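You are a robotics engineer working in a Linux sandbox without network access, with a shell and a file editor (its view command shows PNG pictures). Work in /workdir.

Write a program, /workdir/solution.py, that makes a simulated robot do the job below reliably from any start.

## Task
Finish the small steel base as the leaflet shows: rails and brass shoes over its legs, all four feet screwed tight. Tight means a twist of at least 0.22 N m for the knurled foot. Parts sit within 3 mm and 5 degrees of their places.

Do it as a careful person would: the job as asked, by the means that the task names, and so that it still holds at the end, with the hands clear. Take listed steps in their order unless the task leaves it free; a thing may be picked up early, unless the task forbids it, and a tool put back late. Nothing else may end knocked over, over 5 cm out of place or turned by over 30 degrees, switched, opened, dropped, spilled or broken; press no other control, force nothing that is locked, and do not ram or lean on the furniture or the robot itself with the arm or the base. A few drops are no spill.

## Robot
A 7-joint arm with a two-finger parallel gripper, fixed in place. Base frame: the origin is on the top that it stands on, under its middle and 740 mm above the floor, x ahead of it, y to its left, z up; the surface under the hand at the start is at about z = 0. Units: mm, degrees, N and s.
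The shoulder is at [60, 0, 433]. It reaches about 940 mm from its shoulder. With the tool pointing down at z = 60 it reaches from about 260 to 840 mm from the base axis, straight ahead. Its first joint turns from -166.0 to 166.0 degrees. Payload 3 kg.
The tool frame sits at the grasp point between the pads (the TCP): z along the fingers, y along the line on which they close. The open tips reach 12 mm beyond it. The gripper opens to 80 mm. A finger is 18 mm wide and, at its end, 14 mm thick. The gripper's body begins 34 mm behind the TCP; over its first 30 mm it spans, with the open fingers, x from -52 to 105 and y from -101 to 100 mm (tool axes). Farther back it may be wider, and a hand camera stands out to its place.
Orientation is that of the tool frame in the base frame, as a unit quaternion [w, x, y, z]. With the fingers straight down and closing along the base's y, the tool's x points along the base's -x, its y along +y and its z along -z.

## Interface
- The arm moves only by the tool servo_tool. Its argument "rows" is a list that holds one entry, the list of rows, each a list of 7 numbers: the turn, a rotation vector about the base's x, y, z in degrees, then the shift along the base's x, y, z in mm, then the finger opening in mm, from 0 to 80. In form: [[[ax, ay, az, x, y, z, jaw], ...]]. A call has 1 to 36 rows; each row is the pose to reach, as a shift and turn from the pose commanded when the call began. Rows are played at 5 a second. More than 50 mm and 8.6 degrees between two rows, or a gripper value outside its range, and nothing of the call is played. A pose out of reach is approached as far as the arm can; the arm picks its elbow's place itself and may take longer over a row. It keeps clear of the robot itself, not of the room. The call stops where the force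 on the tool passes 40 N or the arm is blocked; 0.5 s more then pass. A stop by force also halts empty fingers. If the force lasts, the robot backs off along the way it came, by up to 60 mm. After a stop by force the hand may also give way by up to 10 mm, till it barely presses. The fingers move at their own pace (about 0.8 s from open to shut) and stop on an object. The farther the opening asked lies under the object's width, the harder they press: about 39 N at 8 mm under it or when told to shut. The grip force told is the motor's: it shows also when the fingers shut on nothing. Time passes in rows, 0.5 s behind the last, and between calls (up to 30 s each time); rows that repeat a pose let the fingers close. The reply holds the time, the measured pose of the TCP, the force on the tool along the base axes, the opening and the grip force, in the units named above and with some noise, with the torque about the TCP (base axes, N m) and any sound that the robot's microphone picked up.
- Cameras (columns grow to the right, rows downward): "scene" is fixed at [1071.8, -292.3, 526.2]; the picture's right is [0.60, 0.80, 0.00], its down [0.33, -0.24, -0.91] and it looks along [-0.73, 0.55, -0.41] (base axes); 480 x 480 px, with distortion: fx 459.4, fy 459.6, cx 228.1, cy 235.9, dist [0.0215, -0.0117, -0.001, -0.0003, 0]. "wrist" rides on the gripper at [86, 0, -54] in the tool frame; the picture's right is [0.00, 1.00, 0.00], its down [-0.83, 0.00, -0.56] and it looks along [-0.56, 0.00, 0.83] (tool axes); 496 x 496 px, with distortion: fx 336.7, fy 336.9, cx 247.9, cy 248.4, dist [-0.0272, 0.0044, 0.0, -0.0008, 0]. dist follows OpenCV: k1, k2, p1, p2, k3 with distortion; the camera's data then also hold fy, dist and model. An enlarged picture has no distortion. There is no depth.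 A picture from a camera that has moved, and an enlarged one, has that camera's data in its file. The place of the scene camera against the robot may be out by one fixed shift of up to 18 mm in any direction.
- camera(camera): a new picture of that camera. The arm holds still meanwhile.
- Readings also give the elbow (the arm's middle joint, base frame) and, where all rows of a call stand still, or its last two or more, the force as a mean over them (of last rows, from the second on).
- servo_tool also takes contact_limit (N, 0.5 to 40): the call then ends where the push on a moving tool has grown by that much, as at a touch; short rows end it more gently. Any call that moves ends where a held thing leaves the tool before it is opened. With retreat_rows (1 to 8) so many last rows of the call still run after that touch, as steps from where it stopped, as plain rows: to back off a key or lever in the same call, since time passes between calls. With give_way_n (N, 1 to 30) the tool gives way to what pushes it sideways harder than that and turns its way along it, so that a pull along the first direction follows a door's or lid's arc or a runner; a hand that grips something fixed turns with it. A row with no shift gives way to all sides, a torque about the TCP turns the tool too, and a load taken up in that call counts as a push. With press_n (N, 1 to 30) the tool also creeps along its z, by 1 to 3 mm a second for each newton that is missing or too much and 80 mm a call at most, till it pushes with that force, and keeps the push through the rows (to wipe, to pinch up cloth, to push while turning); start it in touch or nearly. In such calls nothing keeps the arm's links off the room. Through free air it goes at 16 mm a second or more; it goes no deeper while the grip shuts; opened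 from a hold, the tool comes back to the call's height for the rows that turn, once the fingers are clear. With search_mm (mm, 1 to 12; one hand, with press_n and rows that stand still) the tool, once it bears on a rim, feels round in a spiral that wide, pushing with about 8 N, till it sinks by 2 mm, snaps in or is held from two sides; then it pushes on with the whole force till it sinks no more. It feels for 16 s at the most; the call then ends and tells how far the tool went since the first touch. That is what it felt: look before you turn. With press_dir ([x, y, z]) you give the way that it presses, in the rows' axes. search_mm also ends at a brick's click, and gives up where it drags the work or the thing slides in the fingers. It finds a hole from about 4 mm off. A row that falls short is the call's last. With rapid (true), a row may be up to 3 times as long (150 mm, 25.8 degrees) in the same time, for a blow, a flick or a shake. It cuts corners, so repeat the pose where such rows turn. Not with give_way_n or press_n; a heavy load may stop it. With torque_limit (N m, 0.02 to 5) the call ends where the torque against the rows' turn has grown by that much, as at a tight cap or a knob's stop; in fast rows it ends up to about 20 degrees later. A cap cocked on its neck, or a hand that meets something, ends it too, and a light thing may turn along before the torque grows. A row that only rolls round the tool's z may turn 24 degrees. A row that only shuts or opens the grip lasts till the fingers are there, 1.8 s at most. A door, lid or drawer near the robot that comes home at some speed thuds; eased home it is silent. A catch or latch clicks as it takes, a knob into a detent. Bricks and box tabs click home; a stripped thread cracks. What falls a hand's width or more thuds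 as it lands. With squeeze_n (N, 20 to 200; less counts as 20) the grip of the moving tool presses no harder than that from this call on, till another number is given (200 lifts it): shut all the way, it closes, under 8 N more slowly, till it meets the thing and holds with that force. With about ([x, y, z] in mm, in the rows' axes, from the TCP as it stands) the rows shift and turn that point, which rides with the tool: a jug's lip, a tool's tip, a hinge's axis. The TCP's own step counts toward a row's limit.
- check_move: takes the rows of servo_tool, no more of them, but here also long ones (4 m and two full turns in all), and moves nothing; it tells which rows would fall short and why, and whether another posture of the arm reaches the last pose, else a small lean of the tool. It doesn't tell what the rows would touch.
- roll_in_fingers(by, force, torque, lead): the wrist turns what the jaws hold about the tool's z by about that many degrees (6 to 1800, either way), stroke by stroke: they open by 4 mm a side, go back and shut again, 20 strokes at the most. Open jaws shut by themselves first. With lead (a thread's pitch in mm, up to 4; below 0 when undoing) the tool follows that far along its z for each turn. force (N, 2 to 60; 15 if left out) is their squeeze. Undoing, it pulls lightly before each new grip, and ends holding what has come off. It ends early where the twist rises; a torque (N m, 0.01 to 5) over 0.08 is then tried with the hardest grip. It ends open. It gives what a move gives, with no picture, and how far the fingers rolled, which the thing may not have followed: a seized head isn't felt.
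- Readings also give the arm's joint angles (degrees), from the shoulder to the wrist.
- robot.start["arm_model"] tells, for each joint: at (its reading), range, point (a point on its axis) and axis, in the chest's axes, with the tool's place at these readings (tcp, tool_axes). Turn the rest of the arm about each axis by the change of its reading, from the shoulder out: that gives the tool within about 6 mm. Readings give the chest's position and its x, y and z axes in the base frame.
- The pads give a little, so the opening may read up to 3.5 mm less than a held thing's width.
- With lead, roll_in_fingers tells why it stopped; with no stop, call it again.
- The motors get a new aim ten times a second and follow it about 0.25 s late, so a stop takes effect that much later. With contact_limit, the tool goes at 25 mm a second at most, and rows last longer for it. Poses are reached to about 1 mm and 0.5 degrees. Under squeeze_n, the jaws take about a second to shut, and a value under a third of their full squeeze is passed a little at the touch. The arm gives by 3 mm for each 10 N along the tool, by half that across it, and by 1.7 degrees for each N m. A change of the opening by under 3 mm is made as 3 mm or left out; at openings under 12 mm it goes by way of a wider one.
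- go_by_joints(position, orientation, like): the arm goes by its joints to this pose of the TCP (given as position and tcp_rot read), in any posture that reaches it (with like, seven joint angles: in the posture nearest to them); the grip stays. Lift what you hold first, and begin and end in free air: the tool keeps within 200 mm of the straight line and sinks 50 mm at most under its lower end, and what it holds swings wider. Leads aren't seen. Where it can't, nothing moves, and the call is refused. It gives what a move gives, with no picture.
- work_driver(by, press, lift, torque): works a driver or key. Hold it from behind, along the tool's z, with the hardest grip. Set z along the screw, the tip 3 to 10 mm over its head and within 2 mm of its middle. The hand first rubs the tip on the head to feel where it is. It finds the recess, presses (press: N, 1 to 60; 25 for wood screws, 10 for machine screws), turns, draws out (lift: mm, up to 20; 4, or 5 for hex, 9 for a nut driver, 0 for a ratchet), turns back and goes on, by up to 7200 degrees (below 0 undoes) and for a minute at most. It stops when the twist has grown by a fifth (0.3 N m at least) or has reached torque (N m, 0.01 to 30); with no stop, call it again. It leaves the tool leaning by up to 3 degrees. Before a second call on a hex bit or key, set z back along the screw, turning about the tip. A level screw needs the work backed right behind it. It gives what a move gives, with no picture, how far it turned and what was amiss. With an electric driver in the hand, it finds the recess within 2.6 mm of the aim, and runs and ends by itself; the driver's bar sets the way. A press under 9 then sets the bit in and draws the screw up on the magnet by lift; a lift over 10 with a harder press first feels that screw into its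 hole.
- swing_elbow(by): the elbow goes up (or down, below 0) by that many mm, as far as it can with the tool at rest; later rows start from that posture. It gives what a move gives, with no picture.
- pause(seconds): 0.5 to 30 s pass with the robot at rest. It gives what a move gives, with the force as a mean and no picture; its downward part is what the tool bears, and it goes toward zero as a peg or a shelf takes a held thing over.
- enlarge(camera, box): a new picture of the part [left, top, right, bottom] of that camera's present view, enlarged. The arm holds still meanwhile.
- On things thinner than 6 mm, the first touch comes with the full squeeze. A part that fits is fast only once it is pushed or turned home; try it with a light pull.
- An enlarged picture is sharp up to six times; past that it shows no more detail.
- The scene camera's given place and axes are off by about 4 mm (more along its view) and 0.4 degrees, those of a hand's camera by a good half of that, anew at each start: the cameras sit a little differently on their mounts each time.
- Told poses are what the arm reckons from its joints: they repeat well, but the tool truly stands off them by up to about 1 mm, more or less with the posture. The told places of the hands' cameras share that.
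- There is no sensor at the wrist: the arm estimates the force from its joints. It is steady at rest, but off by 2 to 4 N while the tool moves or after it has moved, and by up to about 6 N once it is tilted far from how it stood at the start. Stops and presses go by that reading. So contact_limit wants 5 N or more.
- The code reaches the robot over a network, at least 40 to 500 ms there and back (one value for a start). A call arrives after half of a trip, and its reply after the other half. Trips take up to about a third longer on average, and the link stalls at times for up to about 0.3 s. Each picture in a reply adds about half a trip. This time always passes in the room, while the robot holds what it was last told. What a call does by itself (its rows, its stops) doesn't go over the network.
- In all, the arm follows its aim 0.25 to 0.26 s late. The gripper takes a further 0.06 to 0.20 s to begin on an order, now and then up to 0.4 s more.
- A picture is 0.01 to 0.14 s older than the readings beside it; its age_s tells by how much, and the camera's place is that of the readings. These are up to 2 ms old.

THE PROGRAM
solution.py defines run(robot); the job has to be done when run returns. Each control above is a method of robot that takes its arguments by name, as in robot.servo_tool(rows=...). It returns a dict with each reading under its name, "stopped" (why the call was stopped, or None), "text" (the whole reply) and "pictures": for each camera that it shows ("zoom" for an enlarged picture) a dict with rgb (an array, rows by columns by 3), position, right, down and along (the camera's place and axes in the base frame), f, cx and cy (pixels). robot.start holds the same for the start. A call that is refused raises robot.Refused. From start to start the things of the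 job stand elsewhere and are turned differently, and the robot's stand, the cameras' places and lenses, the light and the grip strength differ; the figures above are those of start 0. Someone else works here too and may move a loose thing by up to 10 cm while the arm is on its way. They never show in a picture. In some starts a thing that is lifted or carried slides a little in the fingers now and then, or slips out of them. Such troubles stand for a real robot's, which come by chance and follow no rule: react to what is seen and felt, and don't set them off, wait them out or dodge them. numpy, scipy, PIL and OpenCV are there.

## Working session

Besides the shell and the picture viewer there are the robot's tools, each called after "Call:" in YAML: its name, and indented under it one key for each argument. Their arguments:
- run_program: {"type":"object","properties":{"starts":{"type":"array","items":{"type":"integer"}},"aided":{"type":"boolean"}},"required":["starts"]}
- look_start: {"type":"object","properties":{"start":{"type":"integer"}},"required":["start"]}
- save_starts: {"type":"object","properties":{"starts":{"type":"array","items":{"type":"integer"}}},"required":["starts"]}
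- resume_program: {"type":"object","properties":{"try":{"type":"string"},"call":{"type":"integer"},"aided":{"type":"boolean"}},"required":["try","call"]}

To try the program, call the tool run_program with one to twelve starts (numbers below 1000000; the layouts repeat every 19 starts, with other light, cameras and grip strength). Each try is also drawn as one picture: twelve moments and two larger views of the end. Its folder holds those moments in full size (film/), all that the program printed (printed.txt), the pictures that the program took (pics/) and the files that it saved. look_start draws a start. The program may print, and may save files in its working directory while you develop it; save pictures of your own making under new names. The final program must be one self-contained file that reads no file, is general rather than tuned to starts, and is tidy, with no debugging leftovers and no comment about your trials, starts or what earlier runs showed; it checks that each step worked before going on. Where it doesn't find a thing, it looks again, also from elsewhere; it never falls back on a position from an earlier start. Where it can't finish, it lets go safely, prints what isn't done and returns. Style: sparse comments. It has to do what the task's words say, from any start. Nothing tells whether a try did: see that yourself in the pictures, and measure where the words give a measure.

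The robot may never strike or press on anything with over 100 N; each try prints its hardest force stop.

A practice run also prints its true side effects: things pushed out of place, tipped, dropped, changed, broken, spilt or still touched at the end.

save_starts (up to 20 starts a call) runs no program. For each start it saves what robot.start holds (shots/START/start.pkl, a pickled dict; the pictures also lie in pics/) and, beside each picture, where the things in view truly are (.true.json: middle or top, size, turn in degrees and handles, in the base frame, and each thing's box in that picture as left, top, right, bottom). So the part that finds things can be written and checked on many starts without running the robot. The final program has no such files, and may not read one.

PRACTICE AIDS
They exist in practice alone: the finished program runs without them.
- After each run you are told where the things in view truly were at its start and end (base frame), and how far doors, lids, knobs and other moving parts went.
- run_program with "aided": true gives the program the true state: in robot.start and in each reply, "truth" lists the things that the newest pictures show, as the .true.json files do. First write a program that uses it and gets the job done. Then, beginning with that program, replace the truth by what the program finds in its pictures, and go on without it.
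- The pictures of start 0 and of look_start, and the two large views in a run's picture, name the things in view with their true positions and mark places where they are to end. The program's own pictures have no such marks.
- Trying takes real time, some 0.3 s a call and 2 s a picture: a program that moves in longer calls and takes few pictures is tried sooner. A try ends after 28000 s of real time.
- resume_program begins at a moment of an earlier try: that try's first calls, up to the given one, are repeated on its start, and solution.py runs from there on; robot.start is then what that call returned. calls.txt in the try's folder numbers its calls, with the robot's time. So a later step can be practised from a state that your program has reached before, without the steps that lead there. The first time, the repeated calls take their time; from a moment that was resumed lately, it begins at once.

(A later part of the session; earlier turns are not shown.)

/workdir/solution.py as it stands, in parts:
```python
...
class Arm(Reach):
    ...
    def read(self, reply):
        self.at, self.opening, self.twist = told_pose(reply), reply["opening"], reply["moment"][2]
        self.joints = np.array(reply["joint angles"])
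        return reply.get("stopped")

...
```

```bash
cd /workdir; cat dev/clean.sh; dev/clean.sh; wc solution.py; grep -n -i "dbg\|note(" solution.py | head; mkdir -p dev/bak50; cp dev/p*.py dev/bak50/; cp solution.py dev/bak50/solution.py; python -c "import ast;ast.parse(open('solution.py').read())"
```

```text
#!/bin/bash
cd /workdir/dev; cat p0_head.py p1_vision.py p2_arm.py p3_room.py p4_plan.py p5_job.py | grep -v '# DBG' > ../solution.py; python3 -m py_compile ../solution.py; grep -n "note(" ../solution.py; python3 -m pyflakes ../solution.py 2>/dev/null; wc -l ../solution.py
2006 ../solution.py
  2006  13537 106513 solution.py
```

```bash
cd /workdir; sed -n 1,140p solution.py
```

```text
"""Finishes the steel base: long rails, short rails, brass shoes, then the four feet."""
import contextlib
import copy
import functools
import itertools

import cv2
import numpy as np
from scipy.optimize import least_squares
from scipy.spatial.transform import Rotation as Rot

LEG_TOP, SPAN_X, SPAN_Y = 140.0, 250.0, 160.0
LEGS = np.array([[x * SPAN_X / 2, y * SPAN_Y / 2, 0] for x, y in ((1, 1), (-1, 1), (-1, -1), (1, -1))])
UP = np.array([0.0, 0.0, 1.0])


def rz(deg):
    return Rot.from_euler("z", deg, degrees=True)


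def ry(deg):
    return Rot.from_euler("y", deg, degrees=True)


def wrap(deg, period=360.0):
    return (deg + period / 2) % period - period / 2


def bearing(v):
    return float(np.degrees(np.arctan2(v[1], v[0])))


def norm(v):
    return float(np.linalg.norm(v))


def angle(a, b):
    return float(np.degrees((a * b.inv()).magnitude()))


def slant(v):
    """How far a direction is off straight up."""
    return float(np.degrees(np.arctan2(norm(v[:2]), v[2])))


class Pose:
    def __init__(self, p, R=None):
        self.p = np.array(p, float)
        self.R = Rot.identity() if R is None else R

    def __call__(self, points):
        return self.R.apply(points) + self.p

    def __mul__(self, other):
        return Pose(self(other.p), self.R * other.R)

    def __add__(self, shift):
        return Pose(self.p + shift, self.R)

    def inv(self):
        return Pose(-self.R.inv().apply(self.p), self.R.inv())

    def axis(self, i):
        return self.R.as_matrix()[:, i]

    @property
    def yaw(self):
        return bearing(self.axis(0))


def spin(R):
    return Pose([0, 0, 0], R)


class Solid:
    """A box, or a cylinder along z, given by its ranges in the pose's axes."""

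    def __init__(self, x, y, z, pose=Pose([0, 0, 0]), is_round=False):
        ranges = np.array([r if np.ndim(r) else (-r, r) for r in (x, y, z)], float)
        self.half, self.is_round = np.ptp(ranges, axis=1) / 2, is_round
        self.middle, self.axes = pose(ranges.mean(1)), pose.R.as_matrix()
        self.extent = np.abs(self.axes) @ self.half

    def local(self, points):
        return (points - self.middle) @ self.axes

    def distance(self, points):
        q = np.abs(self.local(points))
        if self.is_round:
            q = np.stack([np.hypot(q[..., 0], q[..., 1]), 0 * q[..., 1], q[..., 2]], -1)
        q = q - self.half
        return np.linalg.norm(np.maximum(q, 0), axis=-1) + np.minimum(q.max(-1), 0)

    def hides(self, eye, points, spare=0.0):
        a, ray = self.local(eye), self.local(points) - self.local(eye) + 1e-9
        near, far = (-self.half - spare - a) / ray, (self.half + spare - a) / ray
        return np.maximum(np.minimum(near, far).max(-1), 0) < np.minimum(np.maximum(near, far).min(-1), 1)

    def skin(self, step):
        ticks = (np.linspace(-1, 1, int(2 * h / step) + 2) for h in self.half)
        grid = np.stack(np.meshgrid(*ticks), -1).reshape(-1, 3)
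        grid = grid[np.abs(grid).max(1) == 1]
        if self.is_round:
            grid[:, :2] /= np.maximum(np.linalg.norm(grid[:, :2], axis=1, keepdims=True), 1)
        return (grid * self.half) @ self.axes.T + self.middle


def gap(points, solids, far=40.0):
    """The least distance between the points and the solids, up to far."""
    low, high = points.min(0), points.max(0)
    for s in solids:
        if (s.middle + s.extent + max(far, 0) > low).all() and (s.middle - s.extent - max(far, 0) < high).all():
            far = min(far, s.distance(points).min())
    return far


def hidden(eye, points, solids, spare=1.0):
    return functools.reduce(np.logical_or, (s.hides(eye, points, spare) for s in solids), np.zeros(len(points), bool))


# ---------------------------------------------------------------- seeing

class View:
    """A picture and its camera; mount corrects the camera's told turn and place."""

    def __init__(self, picture, mount=np.zeros(6), fingers=()):
        self.picture, self.fingers = picture, list(fingers)
        self.rgb = np.asarray(picture["rgb"], np.float32)
        self.size = self.rgb.shape[0]
        told = Rot.from_matrix(np.array([picture[k] for k in ("right", "down", "along")]).T)
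        self.pose = Pose(picture["position"], told) * Pose(mount[3:], Rot.from_rotvec(mount[:3], degrees=True))
        self.eye, self.axes = self.pose.p, self.pose.R.as_matrix()
        self.f = np.array([picture["f"], picture.get("fy", picture["f"])])
        self.centre = np.array([picture["cx"], picture["cy"]])
        self.dist = picture.get("dist")

    @functools.lru_cache(8)
    def smooth(self, blur):
        return cv2.GaussianBlur(np.log(self.rgb + 40.0), (0, 0), blur)
```

Call:
run_program:
  starts: [225,226,227,228,229,230,231,232,233,234,235,236]

```text
start 225: the program ran to its end; ended at 1449 s after 806 calls; force stops 0; side effects: none; picture: runs/050_start225/film.png
truly, at the start (base frame, mm): long walnut rail middle [477.0, -531.0, 7.0], turned -137.0 degrees; long walnut rail middle [638.0, -582.0, 7.0], turned 11.0 degrees; short maple rail middle [75.0, -352.0, 7.0], turned -139.0 degrees; brass leg shoe middle [460.0, -343.0, 17.0], turned -92.0 degrees; brass leg shoe middle [530.0, -330.0, 17.0], turned 142.0 degrees; brass leg shoe middle [449.0, -227.0, 17.0], turned -130.0 degrees; brass leg shoe middle [411.0, -294.0, 17.0], turned -25.0 degrees; knurled foot middle [242.0, 7.0, 18.0], turned -100.0 degrees; knurled foot middle [310.0, -110.0, 18.0], turned 143.0 degrees; knurled foot middle [352.0, -95.0, 18.0], turned 133.0 degrees; knurled foot middle [330.0, -10.0, 18.0], turned -146.0 degrees; small steel base middle [301.0, -406.0, 70.0], turned 135.0 degrees
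truly, at the end (base frame, mm): long walnut rail middle [246.0, -461.0, 87.0], turned 134.0 degrees; long walnut rail middle [361.0, -349.0, 87.0], turned -46.0 degrees; short maple rail middle [390.0, -495.0, 101.0], turned -136.0 degrees; short maple rail middle [216.0, -316.0, 101.0], turned -136.0 degrees; brass leg shoe middle [333.0, -550.0, 125.0], turned -137.0 degrees; brass leg shoe middle [447.0, -439.0, 125.0], turned -137.0 degrees; brass leg shoe middle [159.0, -371.0, 125.0], turned -137.0 degrees; brass leg shoe middle [274.0, -260.0, 125.0], turned -136.0 degrees; knurled foot middle [448.0, -439.0, 146.0], turned -93.0 degrees; knurled foot middle [274.0, -260.0, 146.0], turned 27.0 degrees; knurled foot middle [333.0, -550.0, 146.0], turned -44.0 degrees; knurled foot middle [159.0, -371.0, 146.0], turned 40.0 degrees; small steel base middle [303.0, -405.0, 70.0], turned 134.0 degrees
the brass shoe isn't where it was; looking again
The base is finished.

start 226: the program ran to its end; ended at 1369 s after 812 calls; force stops 0; side effects: none; picture: runs/050_start226/film.png
truly, at the start (base frame, mm): long walnut rail middle [746.0, 251.0, 7.0], turned -46.0 degrees; long walnut rail middle [819.0, 345.0, 7.0], turned -42.0 degrees; short maple rail middle [472.0, -55.0, 7.0], turned -48.0 degrees; short maple rail middle [344.0, -104.0, 7.0], turned -14.0 degrees; brass leg shoe middle [551.0, 277.0, 17.0], turned 28.0 degrees; brass leg shoe middle [363.0, 217.0, 17.0], turned 127.0 degrees; brass leg shoe middle [338.0, 174.0, 17.0], turned -134.0 degrees; brass leg shoe middle [512.0, 186.0, 17.0], turned -87.0 degrees; knurled foot middle [265.0, 192.0, 18.0], turned -64.0 degrees; knurled foot middle [419.0, 256.0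, 18.0], turned 131.0 degrees; knurled foot middle [327.0, 103.0, 18.0], turned -129.0 degrees; knurled foot middle [220.0, 84.0, 18.0], turned -155.0 degrees; small steel base middle [619.0, 88.0, 70.0], turned -135.0 degrees
truly, at the end (base frame, mm): long walnut rail middle [562.0, 144.0, 87.0], turned -135.0 degrees; long walnut rail middle [675.0, 30.0, 87.0], turned 45.0 degrees; short maple rail middle [707.0, 176.0, 101.0], turned -45.0 degrees; short maple rail middle [531.0, -2.0, 101.0], turned -45.0 degrees; brass leg shoe middle [587.0, -58.0, 125.0], turned 134.0 degrees; brass leg shoe middle [763.0, 119.0, 125.0], turned 134.0 degrees; brass leg shoe middle [650.0, 232.0, 125.0], turned -136.0 degrees; brass leg shoe middle [473.0, 55.0, 125.0], turned -136.0 degrees; knurled foot middle [763.0, 119.0, 146.0], turned 167.0 degrees; knurled foot middle [650.0, 232.0, 146.0], turned 3.0 degrees; knurled foot middle [587.0, -58.0, 146.0], turned 58.0 degrees; knurled foot middle [473.0, 55.0, 146.0], turned 105.0 degrees; small steel base middle [618.0, 87.0, 70.0], turned -135.0 degrees
The base is finished.

start 227: the program ran to its end; ended at 1676 s after 926 calls; force stops 0; side effects: none; picture: runs/050_start227/film.png
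truly, at the start (base frame, mm): long walnut rail middle [692.0, 328.0, 7.0], turned -43.0 degrees; long walnut rail middle [718.0, 479.0, 7.0], turned -55.0 degrees; short maple rail middle [407.0, 21.0, 7.0], turned -37.0 degrees; short maple rail middle [391.0, -99.0, 7.0], turned -57.0 degrees; brass leg shoe middle [507.0, 333.0, 17.0], turned 172.0 degrees; brass leg shoe middle [177.0, 188.0, 17.0], turned 59.0 degrees; brass leg shoe middle [306.0, 356.0, 17.0], turned -110.0 degrees; brass leg shoe middle [421.0, 263.0, 17.0], turned 6.0 degrees; knurled foot middle [454.0, 462.0, 18.0], turned -97.0 degrees; knurled foot middle [296.0, 271.0, 18.0], turned 68.0 degrees; knurled foot middle [372.0, 327.0, 18.0], turned 154.0 degrees; knurled foot middle [175.0, 90.0, 18.0], turned -179.0 degrees; small steel base middle [548.0, 159.0, 70.0], turned -135.0 degrees
truly, at the end (base frame, mm): long walnut rail middle [493.0, 217.0, 87.0], turned -135.0 degrees; long walnut rail middle [605.0, 104.0, 87.0], turned 45.0 degrees; short maple rail middle [637.0, 249.0, 101.0], turned 135.0 degrees; short maple rail middle [460.0, 73.0, 101.0], turned -45.0 degrees; brass leg shoe middle [581.0, 306.0, 125.0], turned 133.0 degrees; brass leg shoe middle [694.0, 192.0, 125.0], turned -47.0 degrees; brass leg shoe middle [404.0, 129.0, 125.0], turned -137.0 degrees; brass leg shoe middle [517.0, 16.0, 125.0], turned -47.0 degrees; knurled foot middle [694.0, 192.0, 146.0], turned 120.0 degrees; knurled foot middle [404.0, 130.0, 146.0], turned -74.0 degrees; knurled foot middle [582.0, 305.0, 146.0], turned 11.0 degrees; knurled foot middle [517.0, 16.0, 146.0], turned 93.0 degrees; small steel base middle [549.0, 161.0, 70.0], turned -135.0 degrees
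the arm was stopped: stopped in row 8: the held thing left the tool; looking again
the short maple rail isn't where it was; looking again
The base is finished.

start 228: the program ran to its end; ended at 1716 s after 935 calls; force stops 1, the hardest at 40 N; side effects: none; picture: runs/050_start228/film.png
truly, at the start (base frame, mm): long walnut rail middle [90.0, 334.0, 7.0], turned 93.0 degrees; long walnut rail middle [-6.0, 325.0, 7.0], turned 90.0 degrees; short maple rail middle [503.0, 382.0, 7.0], turned 89.0 degrees; short maple rail middle [612.0, 433.0, 7.0], turned 79.0 degrees; brass leg shoe middle [419.0, 87.0, 17.0], turned -156.0 degrees; brass leg shoe middle [246.0, 240.0, 17.0], turned -121.0 degrees; brass leg shoe middle [475.0, 70.0, 17.0], turned -56.0 degrees; brass leg shoe middle [239.0, 140.0, 17.0], turned -160.0 degrees; knurled foot middle [325.0, 226.0, 18.0], turned 120.0 degrees; knurled foot middle [478.0, 147.0, 18.0], turned -86.0 degrees; knurled foot middle [312.0, 100.0, 18.0], turned 7.0 degrees; knurled foot middle [617.0, 210.0, 22.0], turned 0.0 degrees; leaflet middle [8.0, 621.0, 133.0], turned 1.0 degrees; small steel base middle [300.0, 375.0, 70.0], turned 0.0 degrees
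truly, at the end (base frame, mm): long walnut rail middle [302.0, 456.0, 87.0], turned 180.0 degrees; long walnut rail middle [300.0, 296.0, 87.0], turned 180.0 degrees; short maple rail middle [426.0, 375.0, 101.0], turned 89.0 degrees; short maple rail middle [177.0, 377.0, 101.0], turned 90.0 degrees; brass leg shoe middle [427.0, 455.0, 125.0], turned -91.0 degrees; brass leg shoe middle [177.0, 457.0, 125.0], turned -91.0 degrees; brass leg shoe middle [426.0, 295.0, 125.0], turned -2.0 degrees; brass leg shoe middle [176.0, 297.0, 125.0], turned 179.0 degrees; knurled foot middle [176.0, 296.0, 146.0], turned 44.0 degrees; knurled foot middle [177.0, 456.0, 146.0], turned 177.0 degrees; knurled foot middle [427.0, 455.0, 146.0], turned -85.0 degrees; knurled foot middle [426.0, 295.0, 146.0], turned -72.0 degrees; small steel base middle [301.0, 376.0, 70.0], turned 0.0 degrees
the arm was stopped: stopped in row 1: the force on the tool passed its limit at 40 N (the readings are from after the stop); looking again
the arm was stopped: stopped in row 6: the held thing left the tool; looking again
the arm was stopped: stopped in row 6: the held thing left the tool; looking again
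the brass shoe isn't where it was; looking again
The base is finished.

start 229: the program ran to its end; ended at 1304 s after 776 calls; force stops 0; side effects: none; picture: runs/050_start229/film.png
truly, at the start (base frame, mm): long walnut rail middle [685.0, 186.0, 7.0], turned -42.0 degrees; long walnut rail middle [747.0, 327.0, 7.0], turned -43.0 degrees; short maple rail middle [442.0, -171.0, 7.0], turned -40.0 degrees; short maple rail middle [381.0, -271.0, 7.0], turned -44.0 degrees; brass leg shoe middle [489.0, 181.0, 17.0], turned 47.0 degrees; brass leg shoe middle [424.0, 263.0, 17.0], turned -4.0 degrees; brass leg shoe middle [531.0, 248.0, 17.0], turned 142.0 degrees; brass leg shoe middle [397.0, 186.0, 17.0], turned 99.0 degrees; knurled foot middle [333.0, 87.0, 18.0], turned -21.0 degrees; knurled foot middle [415.0, 121.0, 18.0], turned -37.0 degrees; knurled foot middle [255.0, -42.0, 22.0], turned -135.0 degrees; knurled foot middle [222.0, 122.0, 18.0], turned -96.0 degrees; small steel base middle [548.0, 18.0, 70.0], turned -135.0 degrees
truly, at the end (base frame, mm): long walnut rail middle [487.0, 75.0, 87.0], turned -135.0 degrees; long walnut rail middle [599.0, -39.0, 87.0], turned 45.0 degrees; short maple rail middle [632.0, 106.0, 101.0], turned 134.0 degrees; short maple rail middle [455.0, -70.0, 101.0], turned -46.0 degrees; brass leg shoe middle [510.0, -126.0, 125.0], turned 134.0 degrees; brass leg shoe middle [576.0, 163.0, 125.0], turned -46.0 degrees; brass leg shoe middle [398.0, -13.0, 125.0], turned -136.0 degrees; brass leg shoe middle [688.0, 49.0, 125.0], turned 133.0 degrees; knurled foot middle [576.0, 163.0, 146.0], turned -41.0 degrees; knurled foot middle [688.0, 49.0, 146.0], turned -94.0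 degrees; knurled foot middle [510.0, -127.0, 146.0], turned 134.0 degrees; knurled foot middle [398.0, -13.0, 146.0], turned 145.0 degrees; small steel base middle [543.0, 18.0, 70.0], turned -135.0 degrees
the arm was stopped: stopped in row 4: the held thing left the tool; looking again
The base is finished.

start 230: the program ran to its end; ended at 1817 s after 858 calls; force stops 0; side effects: none; picture: runs/050_start230/film.png
truly, at the start (base frame, mm): long walnut rail middle [84.0, 333.0, 7.0], turned 94.0 degrees; long walnut rail middle [-30.0, 320.0, 7.0], turned -104.0 degrees; short maple rail middle [502.0, 473.0, 7.0], turned 101.0 degrees; short maple rail middle [608.0, 429.0, 7.0], turned 92.0 degrees; brass leg shoe middle [259.0, 42.0, 17.0], turned -12.0 degrees; brass leg shoe middle [287.0, 150.0, 17.0], turned 100.0 degrees; brass leg shoe middle [308.0, 220.0, 17.0], turned 90.0 degrees; brass leg shoe middle [547.0, 270.0, 17.0], turned 100.0 degrees; knurled foot middle [212.0, 159.0, 18.0], turned 92.0 degrees; knurled foot middle [587.0, 127.0, 18.0], turned 37.0 degrees; knurled foot middle [549.0, 210.0, 22.0], turned 0.0 degrees; knurled foot middle [617.0, 210.0, 22.0], turned 0.0 degrees
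truly, at the end (base frame, mm): long walnut rail middle [303.0, 459.0, 87.0], turned 179.0 degrees; long walnut rail middle [302.0, 299.0, 87.0], turned -1.0 degrees; short maple rail middle [427.0, 378.0, 101.0], turned 89.0 degrees; short maple rail middle [177.0, 380.0, 101.0], turned 89.0 degrees; brass leg shoe middle [428.0, 458.0, 125.0], turned 88.0 degrees; brass leg shoe middle [177.0, 300.0, 125.0], turned 178.0 degrees; brass leg shoe middle [178.0, 460.0, 125.0], turned 177.0 degrees; brass leg shoe middle [426.0, 298.0, 125.0], turned -1.0 degrees; knurled foot middle [427.0, 298.0, 146.0], turned -153.0 degrees; knurled foot middle [178.0, 460.0, 146.0], turned -22.0 degrees; knurled foot middle [428.0, 458.0, 146.0], turned -32.0 degrees; knurled foot middle [177.0, 300.0, 146.0], turned -67.0 degrees; small steel base middle [302.0, 379.0, 70.0], turned -1.0 degrees
The base is finished.

start 231: the program ran to its end; ended at 1391 s after 783 calls; force stops 0; side effects: none; picture: runs/050_start231/film.png
truly, at the start (base frame, mm): long walnut rail middle [101.0, 327.0, 7.0], turned 87.0 degrees; long walnut rail middle [-2.0, 328.0, 7.0], turned 84.0 degrees; short maple rail middle [501.0, 393.0, 7.0], turned 89.0 degrees; short maple rail middle [617.0, 365.0, 7.0], turned 77.0 degrees; brass leg shoe middle [459.0, 106.0, 17.0], turned 179.0 degrees; brass leg shoe middle [249.0, 158.0, 17.0], turned 41.0 degrees; brass leg shoe middle [397.0, 124.0, 17.0], turned 122.0 degrees; brass leg shoe middle [336.0, 178.0, 17.0], turned 89.0 degrees; knurled foot middle [179.0, 225.0, 18.0], turned 43.0 degrees; knurled foot middle [717.0, 205.0, 18.0], turned 51.0 degrees; knurled foot middle [603.0, 183.0, 21.0], turned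 177.0 degrees; knurled foot middle [547.0, 109.0, 18.0], turned -65.0 degrees
truly, at the end (base frame, mm): long walnut rail middle [301.0, 452.0, 87.0], turned -180.0 degrees; long walnut rail middle [302.0, 292.0, 87.0], turned -180.0 degrees; short maple rail middle [426.0, 372.0, 101.0], turned 91.0 degrees; short maple rail middle [176.0, 370.0, 101.0], turned 90.0 degrees; brass leg shoe middle [425.0, 453.0, 125.0], turned -91.0 degrees; brass leg shoe middle [177.0, 291.0, 125.0], turned 0.0 degrees; brass leg shoe middle [176.0, 451.0, 125.0], turned 179.0 degrees; brass leg shoe middle [427.0, 293.0, 125.0], turned 89.0 degrees; knurled foot middle [426.0, 453.0, 146.0], turned 6.0 degrees; knurled foot middle [176.0, 451.0, 146.0], turned -12.0 degrees; knurled foot middle [427.0, 293.0, 146.0], turned 103.0 degrees; knurled foot middle [177.0, 291.0, 146.0], turned -125.0 degrees; small steel base middle [301.0, 372.0, 70.0], turned 0.0 degrees
The base is finished.

start 232: the program ran to its end; ended at 1830 s after 893 calls; force stops 0; side effects: none; picture: runs/050_start232/film.png
truly, at the start (base frame, mm): long walnut rail middle [694.0, 106.0, 7.0], turned -92.0 degrees; long walnut rail middle [763.0, 105.0, 7.0], turned -90.0 degrees; short maple rail middle [312.0, -43.0, 7.0], turned -90.0 degrees; short maple rail middle [242.0, -107.0, 7.0], turned -93.0 degrees; brass leg shoe middle [567.0, 165.0, 17.0], turned -125.0 degrees; brass leg shoe middle [450.0, 289.0, 17.0], turned -65.0 degrees; brass leg shoe middle [576.0, 300.0, 17.0], turned 107.0 degrees; brass leg shoe middle [508.0, 173.0, 17.0], turned -153.0 degrees; knurled foot middle [299.0, 295.0, 18.0], turned 95.0 degrees; knurled foot middle [573.0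, 244.0, 18.0], turned -83.0 degrees; knurled foot middle [391.0, 312.0, 18.0], turned 7.0 degrees; knurled foot middle [231.0, 264.0, 18.0], turned -137.0 degrees; small steel base middle [500.0, 25.0, 70.0], turned 180.0 degrees
truly, at the end (base frame, mm): long walnut rail middle [502.0, 107.0, 87.0], turned 179.0 degrees; long walnut rail middle [499.0, -53.0, 87.0], turned 179.0 degrees; short maple rail middle [626.0, 26.0, 101.0], turned -91.0 degrees; short maple rail middle [376.0, 29.0, 101.0], turned 89.0 degrees; brass leg shoe middle [375.0, -52.0, 125.0], turned 179.0 degrees; brass leg shoe middle [627.0, 105.0, 125.0], turned -92.0 degrees; brass leg shoe middle [377.0, 108.0, 125.0], turned -2.0 degrees; brass leg shoe middle [625.0, -54.0, 125.0], turned 178.0 degrees; knurled foot middle [625.0, -55.0, 146.0], turned -116.0 degrees; knurled foot middle [377.0, 108.0, 146.0], turned 75.0 degrees; knurled foot middle [627.0, 105.0, 146.0], turned 173.0 degrees; knurled foot middle [375.0, -52.0, 146.0], turned -10.0 degrees; small steel base middle [501.0, 27.0, 70.0], turned 179.0 degrees
the arm was stopped: stopped in row 7: the held thing left the tool; looking again
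the arm was stopped: stopped in row 6: the held thing left the tool; looking again
the short maple rail isn't where it was; looking again
The base is finished.

start 233: the program ran to its end; ended at 1700 s after 823 calls; force stops 0; side effects: none; picture: runs/050_start233/film.png
truly, at the start (base frame, mm): long walnut rail middle [712.0, -109.0, 7.0], turned -85.0 degrees; long walnut rail middle [833.0, 17.0, 7.0], turned 94.0 degrees; short maple rail middle [289.0, -285.0, 7.0], turned 84.0 degrees; brass leg shoe middle [516.0, 56.0, 17.0], turned 116.0 degrees; brass leg shoe middle [583.0, 25.0, 17.0], turned -96.0 degrees; brass leg shoe middle [635.0, 27.0, 17.0], turned 65.0 degrees; brass leg shoe middle [507.0, -32.0, 17.0], turned -33.0 degrees; knurled foot middle [612.0, -38.0, 18.0], turned -85.0 degrees; knurled foot middle [427.0, 119.0, 18.0], turned -69.0 degrees; knurled foot middle [342.0, 121.0, 18.0], turned 122.0 degrees; knurled foot middle [215.0, 41.0, 18.0], turned -43.0 degrees; small steel base middle [500.0, -175.0, 70.0], turned 180.0 degrees
truly, at the end (base frame, mm): long walnut rail middle [498.0, -94.0, 87.0], turned -180.0 degrees; long walnut rail middle [499.0, -254.0, 87.0], turned -180.0 degrees; short maple rail middle [624.0, -175.0, 101.0], turned 90.0 degrees; short maple rail middle [374.0, -175.0, 101.0], turned -90.0 degrees; brass leg shoe middle [374.0, -94.0, 125.0], turned 89.0 degrees; brass leg shoe middle [374.0, -254.0, 125.0], turned -1.0 degrees; brass leg shoe middle [624.0, -95.0, 125.0], turned -91.0 degrees; brass leg shoe middle [624.0, -254.0, 125.0], turned -91.0 degrees; knurled foot middle [374.0, -94.0, 146.0], turned 121.0 degrees; knurled foot middle [624.0, -255.0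, 146.0], turned 137.0 degrees; knurled foot middle [624.0, -95.0, 146.0], turned -37.0 degrees; knurled foot middle [374.0, -254.0, 146.0], turned 109.0 degrees; small steel base middle [499.0, -174.0, 70.0], turned 180.0 degrees
The base is finished.

start 234: the program ran to its end; ended at 1441 s after 792 calls; force stops 0; side effects: none; picture: runs/050_start234/film.png
truly, at the start (base frame, mm): long walnut rail middle [721.0, 275.0, 7.0], turned -45.0 degrees; long walnut rail middle [800.0, 362.0, 7.0], turned 135.0 degrees; short maple rail middle [487.0, -80.0, 7.0], turned -45.0 degrees; short maple rail middle [389.0, -139.0, 7.0], turned -42.0 degrees; brass leg shoe middle [465.0, 362.0, 17.0], turned 33.0 degrees; brass leg shoe middle [592.0, 317.0, 17.0], turned -73.0 degrees; brass leg shoe middle [448.0, 259.0, 17.0], turned 146.0 degrees; brass leg shoe middle [241.0, 171.0, 17.0], turned -71.0 degrees; knurled foot middle [557.0, 221.0, 18.0], turned 152.0 degrees; knurled foot middle [464.0, 183.0, 18.0], turned -8.0 degrees; knurled foot middle [221.0, 2.0, 18.0], turned 155.0 degrees; knurled foot middle [303.0, 96.0, 18.0], turned -52.0 degrees
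truly, at the end (base frame, mm): long walnut rail middle [561.0, 146.0, 87.0], turned -135.0 degrees; long walnut rail middle [674.0, 33.0, 87.0], turned 45.0 degrees; short maple rail middle [705.0, 178.0, 101.0], turned -45.0 degrees; short maple rail middle [528.0, 1.0, 101.0], turned -45.0 degrees; brass leg shoe middle [762.0, 121.0, 125.0], turned 44.0 degrees; brass leg shoe middle [472.0, 57.0, 125.0], turned 44.0 degrees; brass leg shoe middle [649.0, 234.0, 125.0], turned 134.0 degrees; brass leg shoe middle [585.0, -56.0, 125.0], turned 134.0 degrees; knurled foot middle [649.0, 234.0, 146.0], turned 7.0 degrees; knurled foot middle [762.0, 121.0, 146.0], turned -61.0 degrees; knurled foot middle [585.0, -56.0, 146.0], turned 23.0 degrees; knurled foot middle [472.0, 58.0, 146.0], turned -116.0 degrees; small steel base middle [617.0, 89.0, 70.0], turned -135.0 degrees
The base is finished.

start 235: the program ran to its end; ended at 1518 s after 834 calls; force stops 0; side effects: none; picture: runs/050_start235/film.png
truly, at the start (base frame, mm): long walnut rail middle [676.0, 324.0, 7.0], turned -51.0 degrees; long walnut rail middle [722.0, 499.0, 7.0], turned 133.0 degrees; short maple rail middle [468.0, -58.0, 7.0], turned -41.0 degrees; short maple rail middle [319.0, -65.0, 7.0], turned -57.0 degrees; brass leg shoe middle [490.0, 298.0, 17.0], turned 124.0 degrees; brass leg shoe middle [443.0, 250.0, 17.0], turned 155.0 degrees; brass leg shoe middle [407.0, 296.0, 17.0], turned -86.0 degrees; brass leg shoe middle [277.0, 212.0, 17.0], turned -136.0 degrees; knurled foot middle [439.0, 369.0, 18.0], turned 30.0 degrees; knurled foot middle [231.0, 119.0, 18.0], turned 110.0 degrees; knurled foot middle [334.0, 370.0, 18.0],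 turned -18.0 degrees; knurled foot middle [351.0, 76.0, 18.0], turned -132.0 degrees; small steel base middle [548.0, 159.0, 70.0], turned -135.0 degrees
truly, at the end (base frame, mm): long walnut rail middle [489.0, 215.0, 87.0], turned -136.0 degrees; long walnut rail middle [601.0, 101.0, 87.0], turned 44.0 degrees; short maple rail middle [635.0, 246.0, 101.0], turned -46.0 degrees; short maple rail middle [457.0, 71.0, 101.0], turned -46.0 degrees; brass leg shoe middle [400.0, 128.0, 125.0], turned 134.0 degrees; brass leg shoe middle [579.0, 303.0, 125.0], turned 134.0 degrees; brass leg shoe middle [512.0, 14.0, 125.0], turned -137.0 degrees; brass leg shoe middle [691.0, 189.0, 125.0], turned 133.0 degrees; knurled foot middle [400.0, 128.0, 146.0], turned -125.0 degrees; knurled foot middle [691.0, 189.0, 146.0], turned -31.0 degrees; knurled foot middle [579.0, 303.0, 146.0], turned -168.0 degrees; knurled foot middle [512.0, 14.0, 146.0], turned 122.0 degrees; small steel base middle [545.0, 158.0, 70.0], turned -136.0 degrees
The base is finished.

start 236: the program ran to its end; ended at 1452 s after 852 calls; force stops 0; side effects: none; picture: runs/050_start236/film.png
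truly, at the start (base frame, mm): long walnut rail middle [619.0, 317.0, 7.0], turned -45.0 degrees; long walnut rail middle [741.0, 341.0, 7.0], turned -50.0 degrees; short maple rail middle [407.0, -63.0, 7.0], turned -40.0 degrees; short maple rail middle [342.0, -149.0, 7.0], turned -30.0 degrees; brass leg shoe middle [492.0, 330.0, 17.0], turned -74.0 degrees; brass leg shoe middle [500.0, 249.0, 17.0], turned -161.0 degrees; brass leg shoe middle [459.0, 212.0, 17.0], turned -128.0 degrees; brass leg shoe middle [553.0, 286.0, 17.0], turned -12.0 degrees; knurled foot middle [414.0, 168.0, 18.0], turned -116.0 degrees; knurled foot middle [405.0, 261.0, 18.0], turned -179.0 degrees; knurled foot middle [273.0, 86.0, 21.0], turned -68.0 degrees; knurled foot middle [292.0, 197.0, 18.0], turned -59.0 degrees; small steel base middle [548.0, 88.0, 70.0], turned -135.0 degrees
truly, at the end (base frame, mm): long walnut rail middle [491.0, 146.0, 87.0], turned 45.0 degrees; long walnut rail middle [604.0, 33.0, 87.0], turned 45.0 degrees; short maple rail middle [635.0, 178.0, 101.0], turned -45.0 degrees; short maple rail middle [459.0, 1.0, 101.0], turned -45.0 degrees; brass leg shoe middle [516.0, -56.0, 125.0], turned -137.0 degrees; brass leg shoe middle [692.0, 121.0, 125.0], turned 134.0 degrees; brass leg shoe middle [403.0, 57.0, 125.0], turned -46.0 degrees; brass leg shoe middle [579.0, 234.0, 125.0], turned -46.0 degrees; knurled foot middle [579.0, 234.0, 146.0], turned 129.0 degrees; knurled foot middle [693.0, 121.0, 146.0], turned 54.0 degrees; knurled foot middle [516.0, -56.0, 146.0], turned -175.0 degrees; knurled foot middle [403.0, 57.0, 146.0], turned 172.0 degrees; small steel base middle [548.0, 89.0, 70.0], turned -135.0 degrees
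the fingers met something on the way to the brass shoe; looking again
The base is finished.
```

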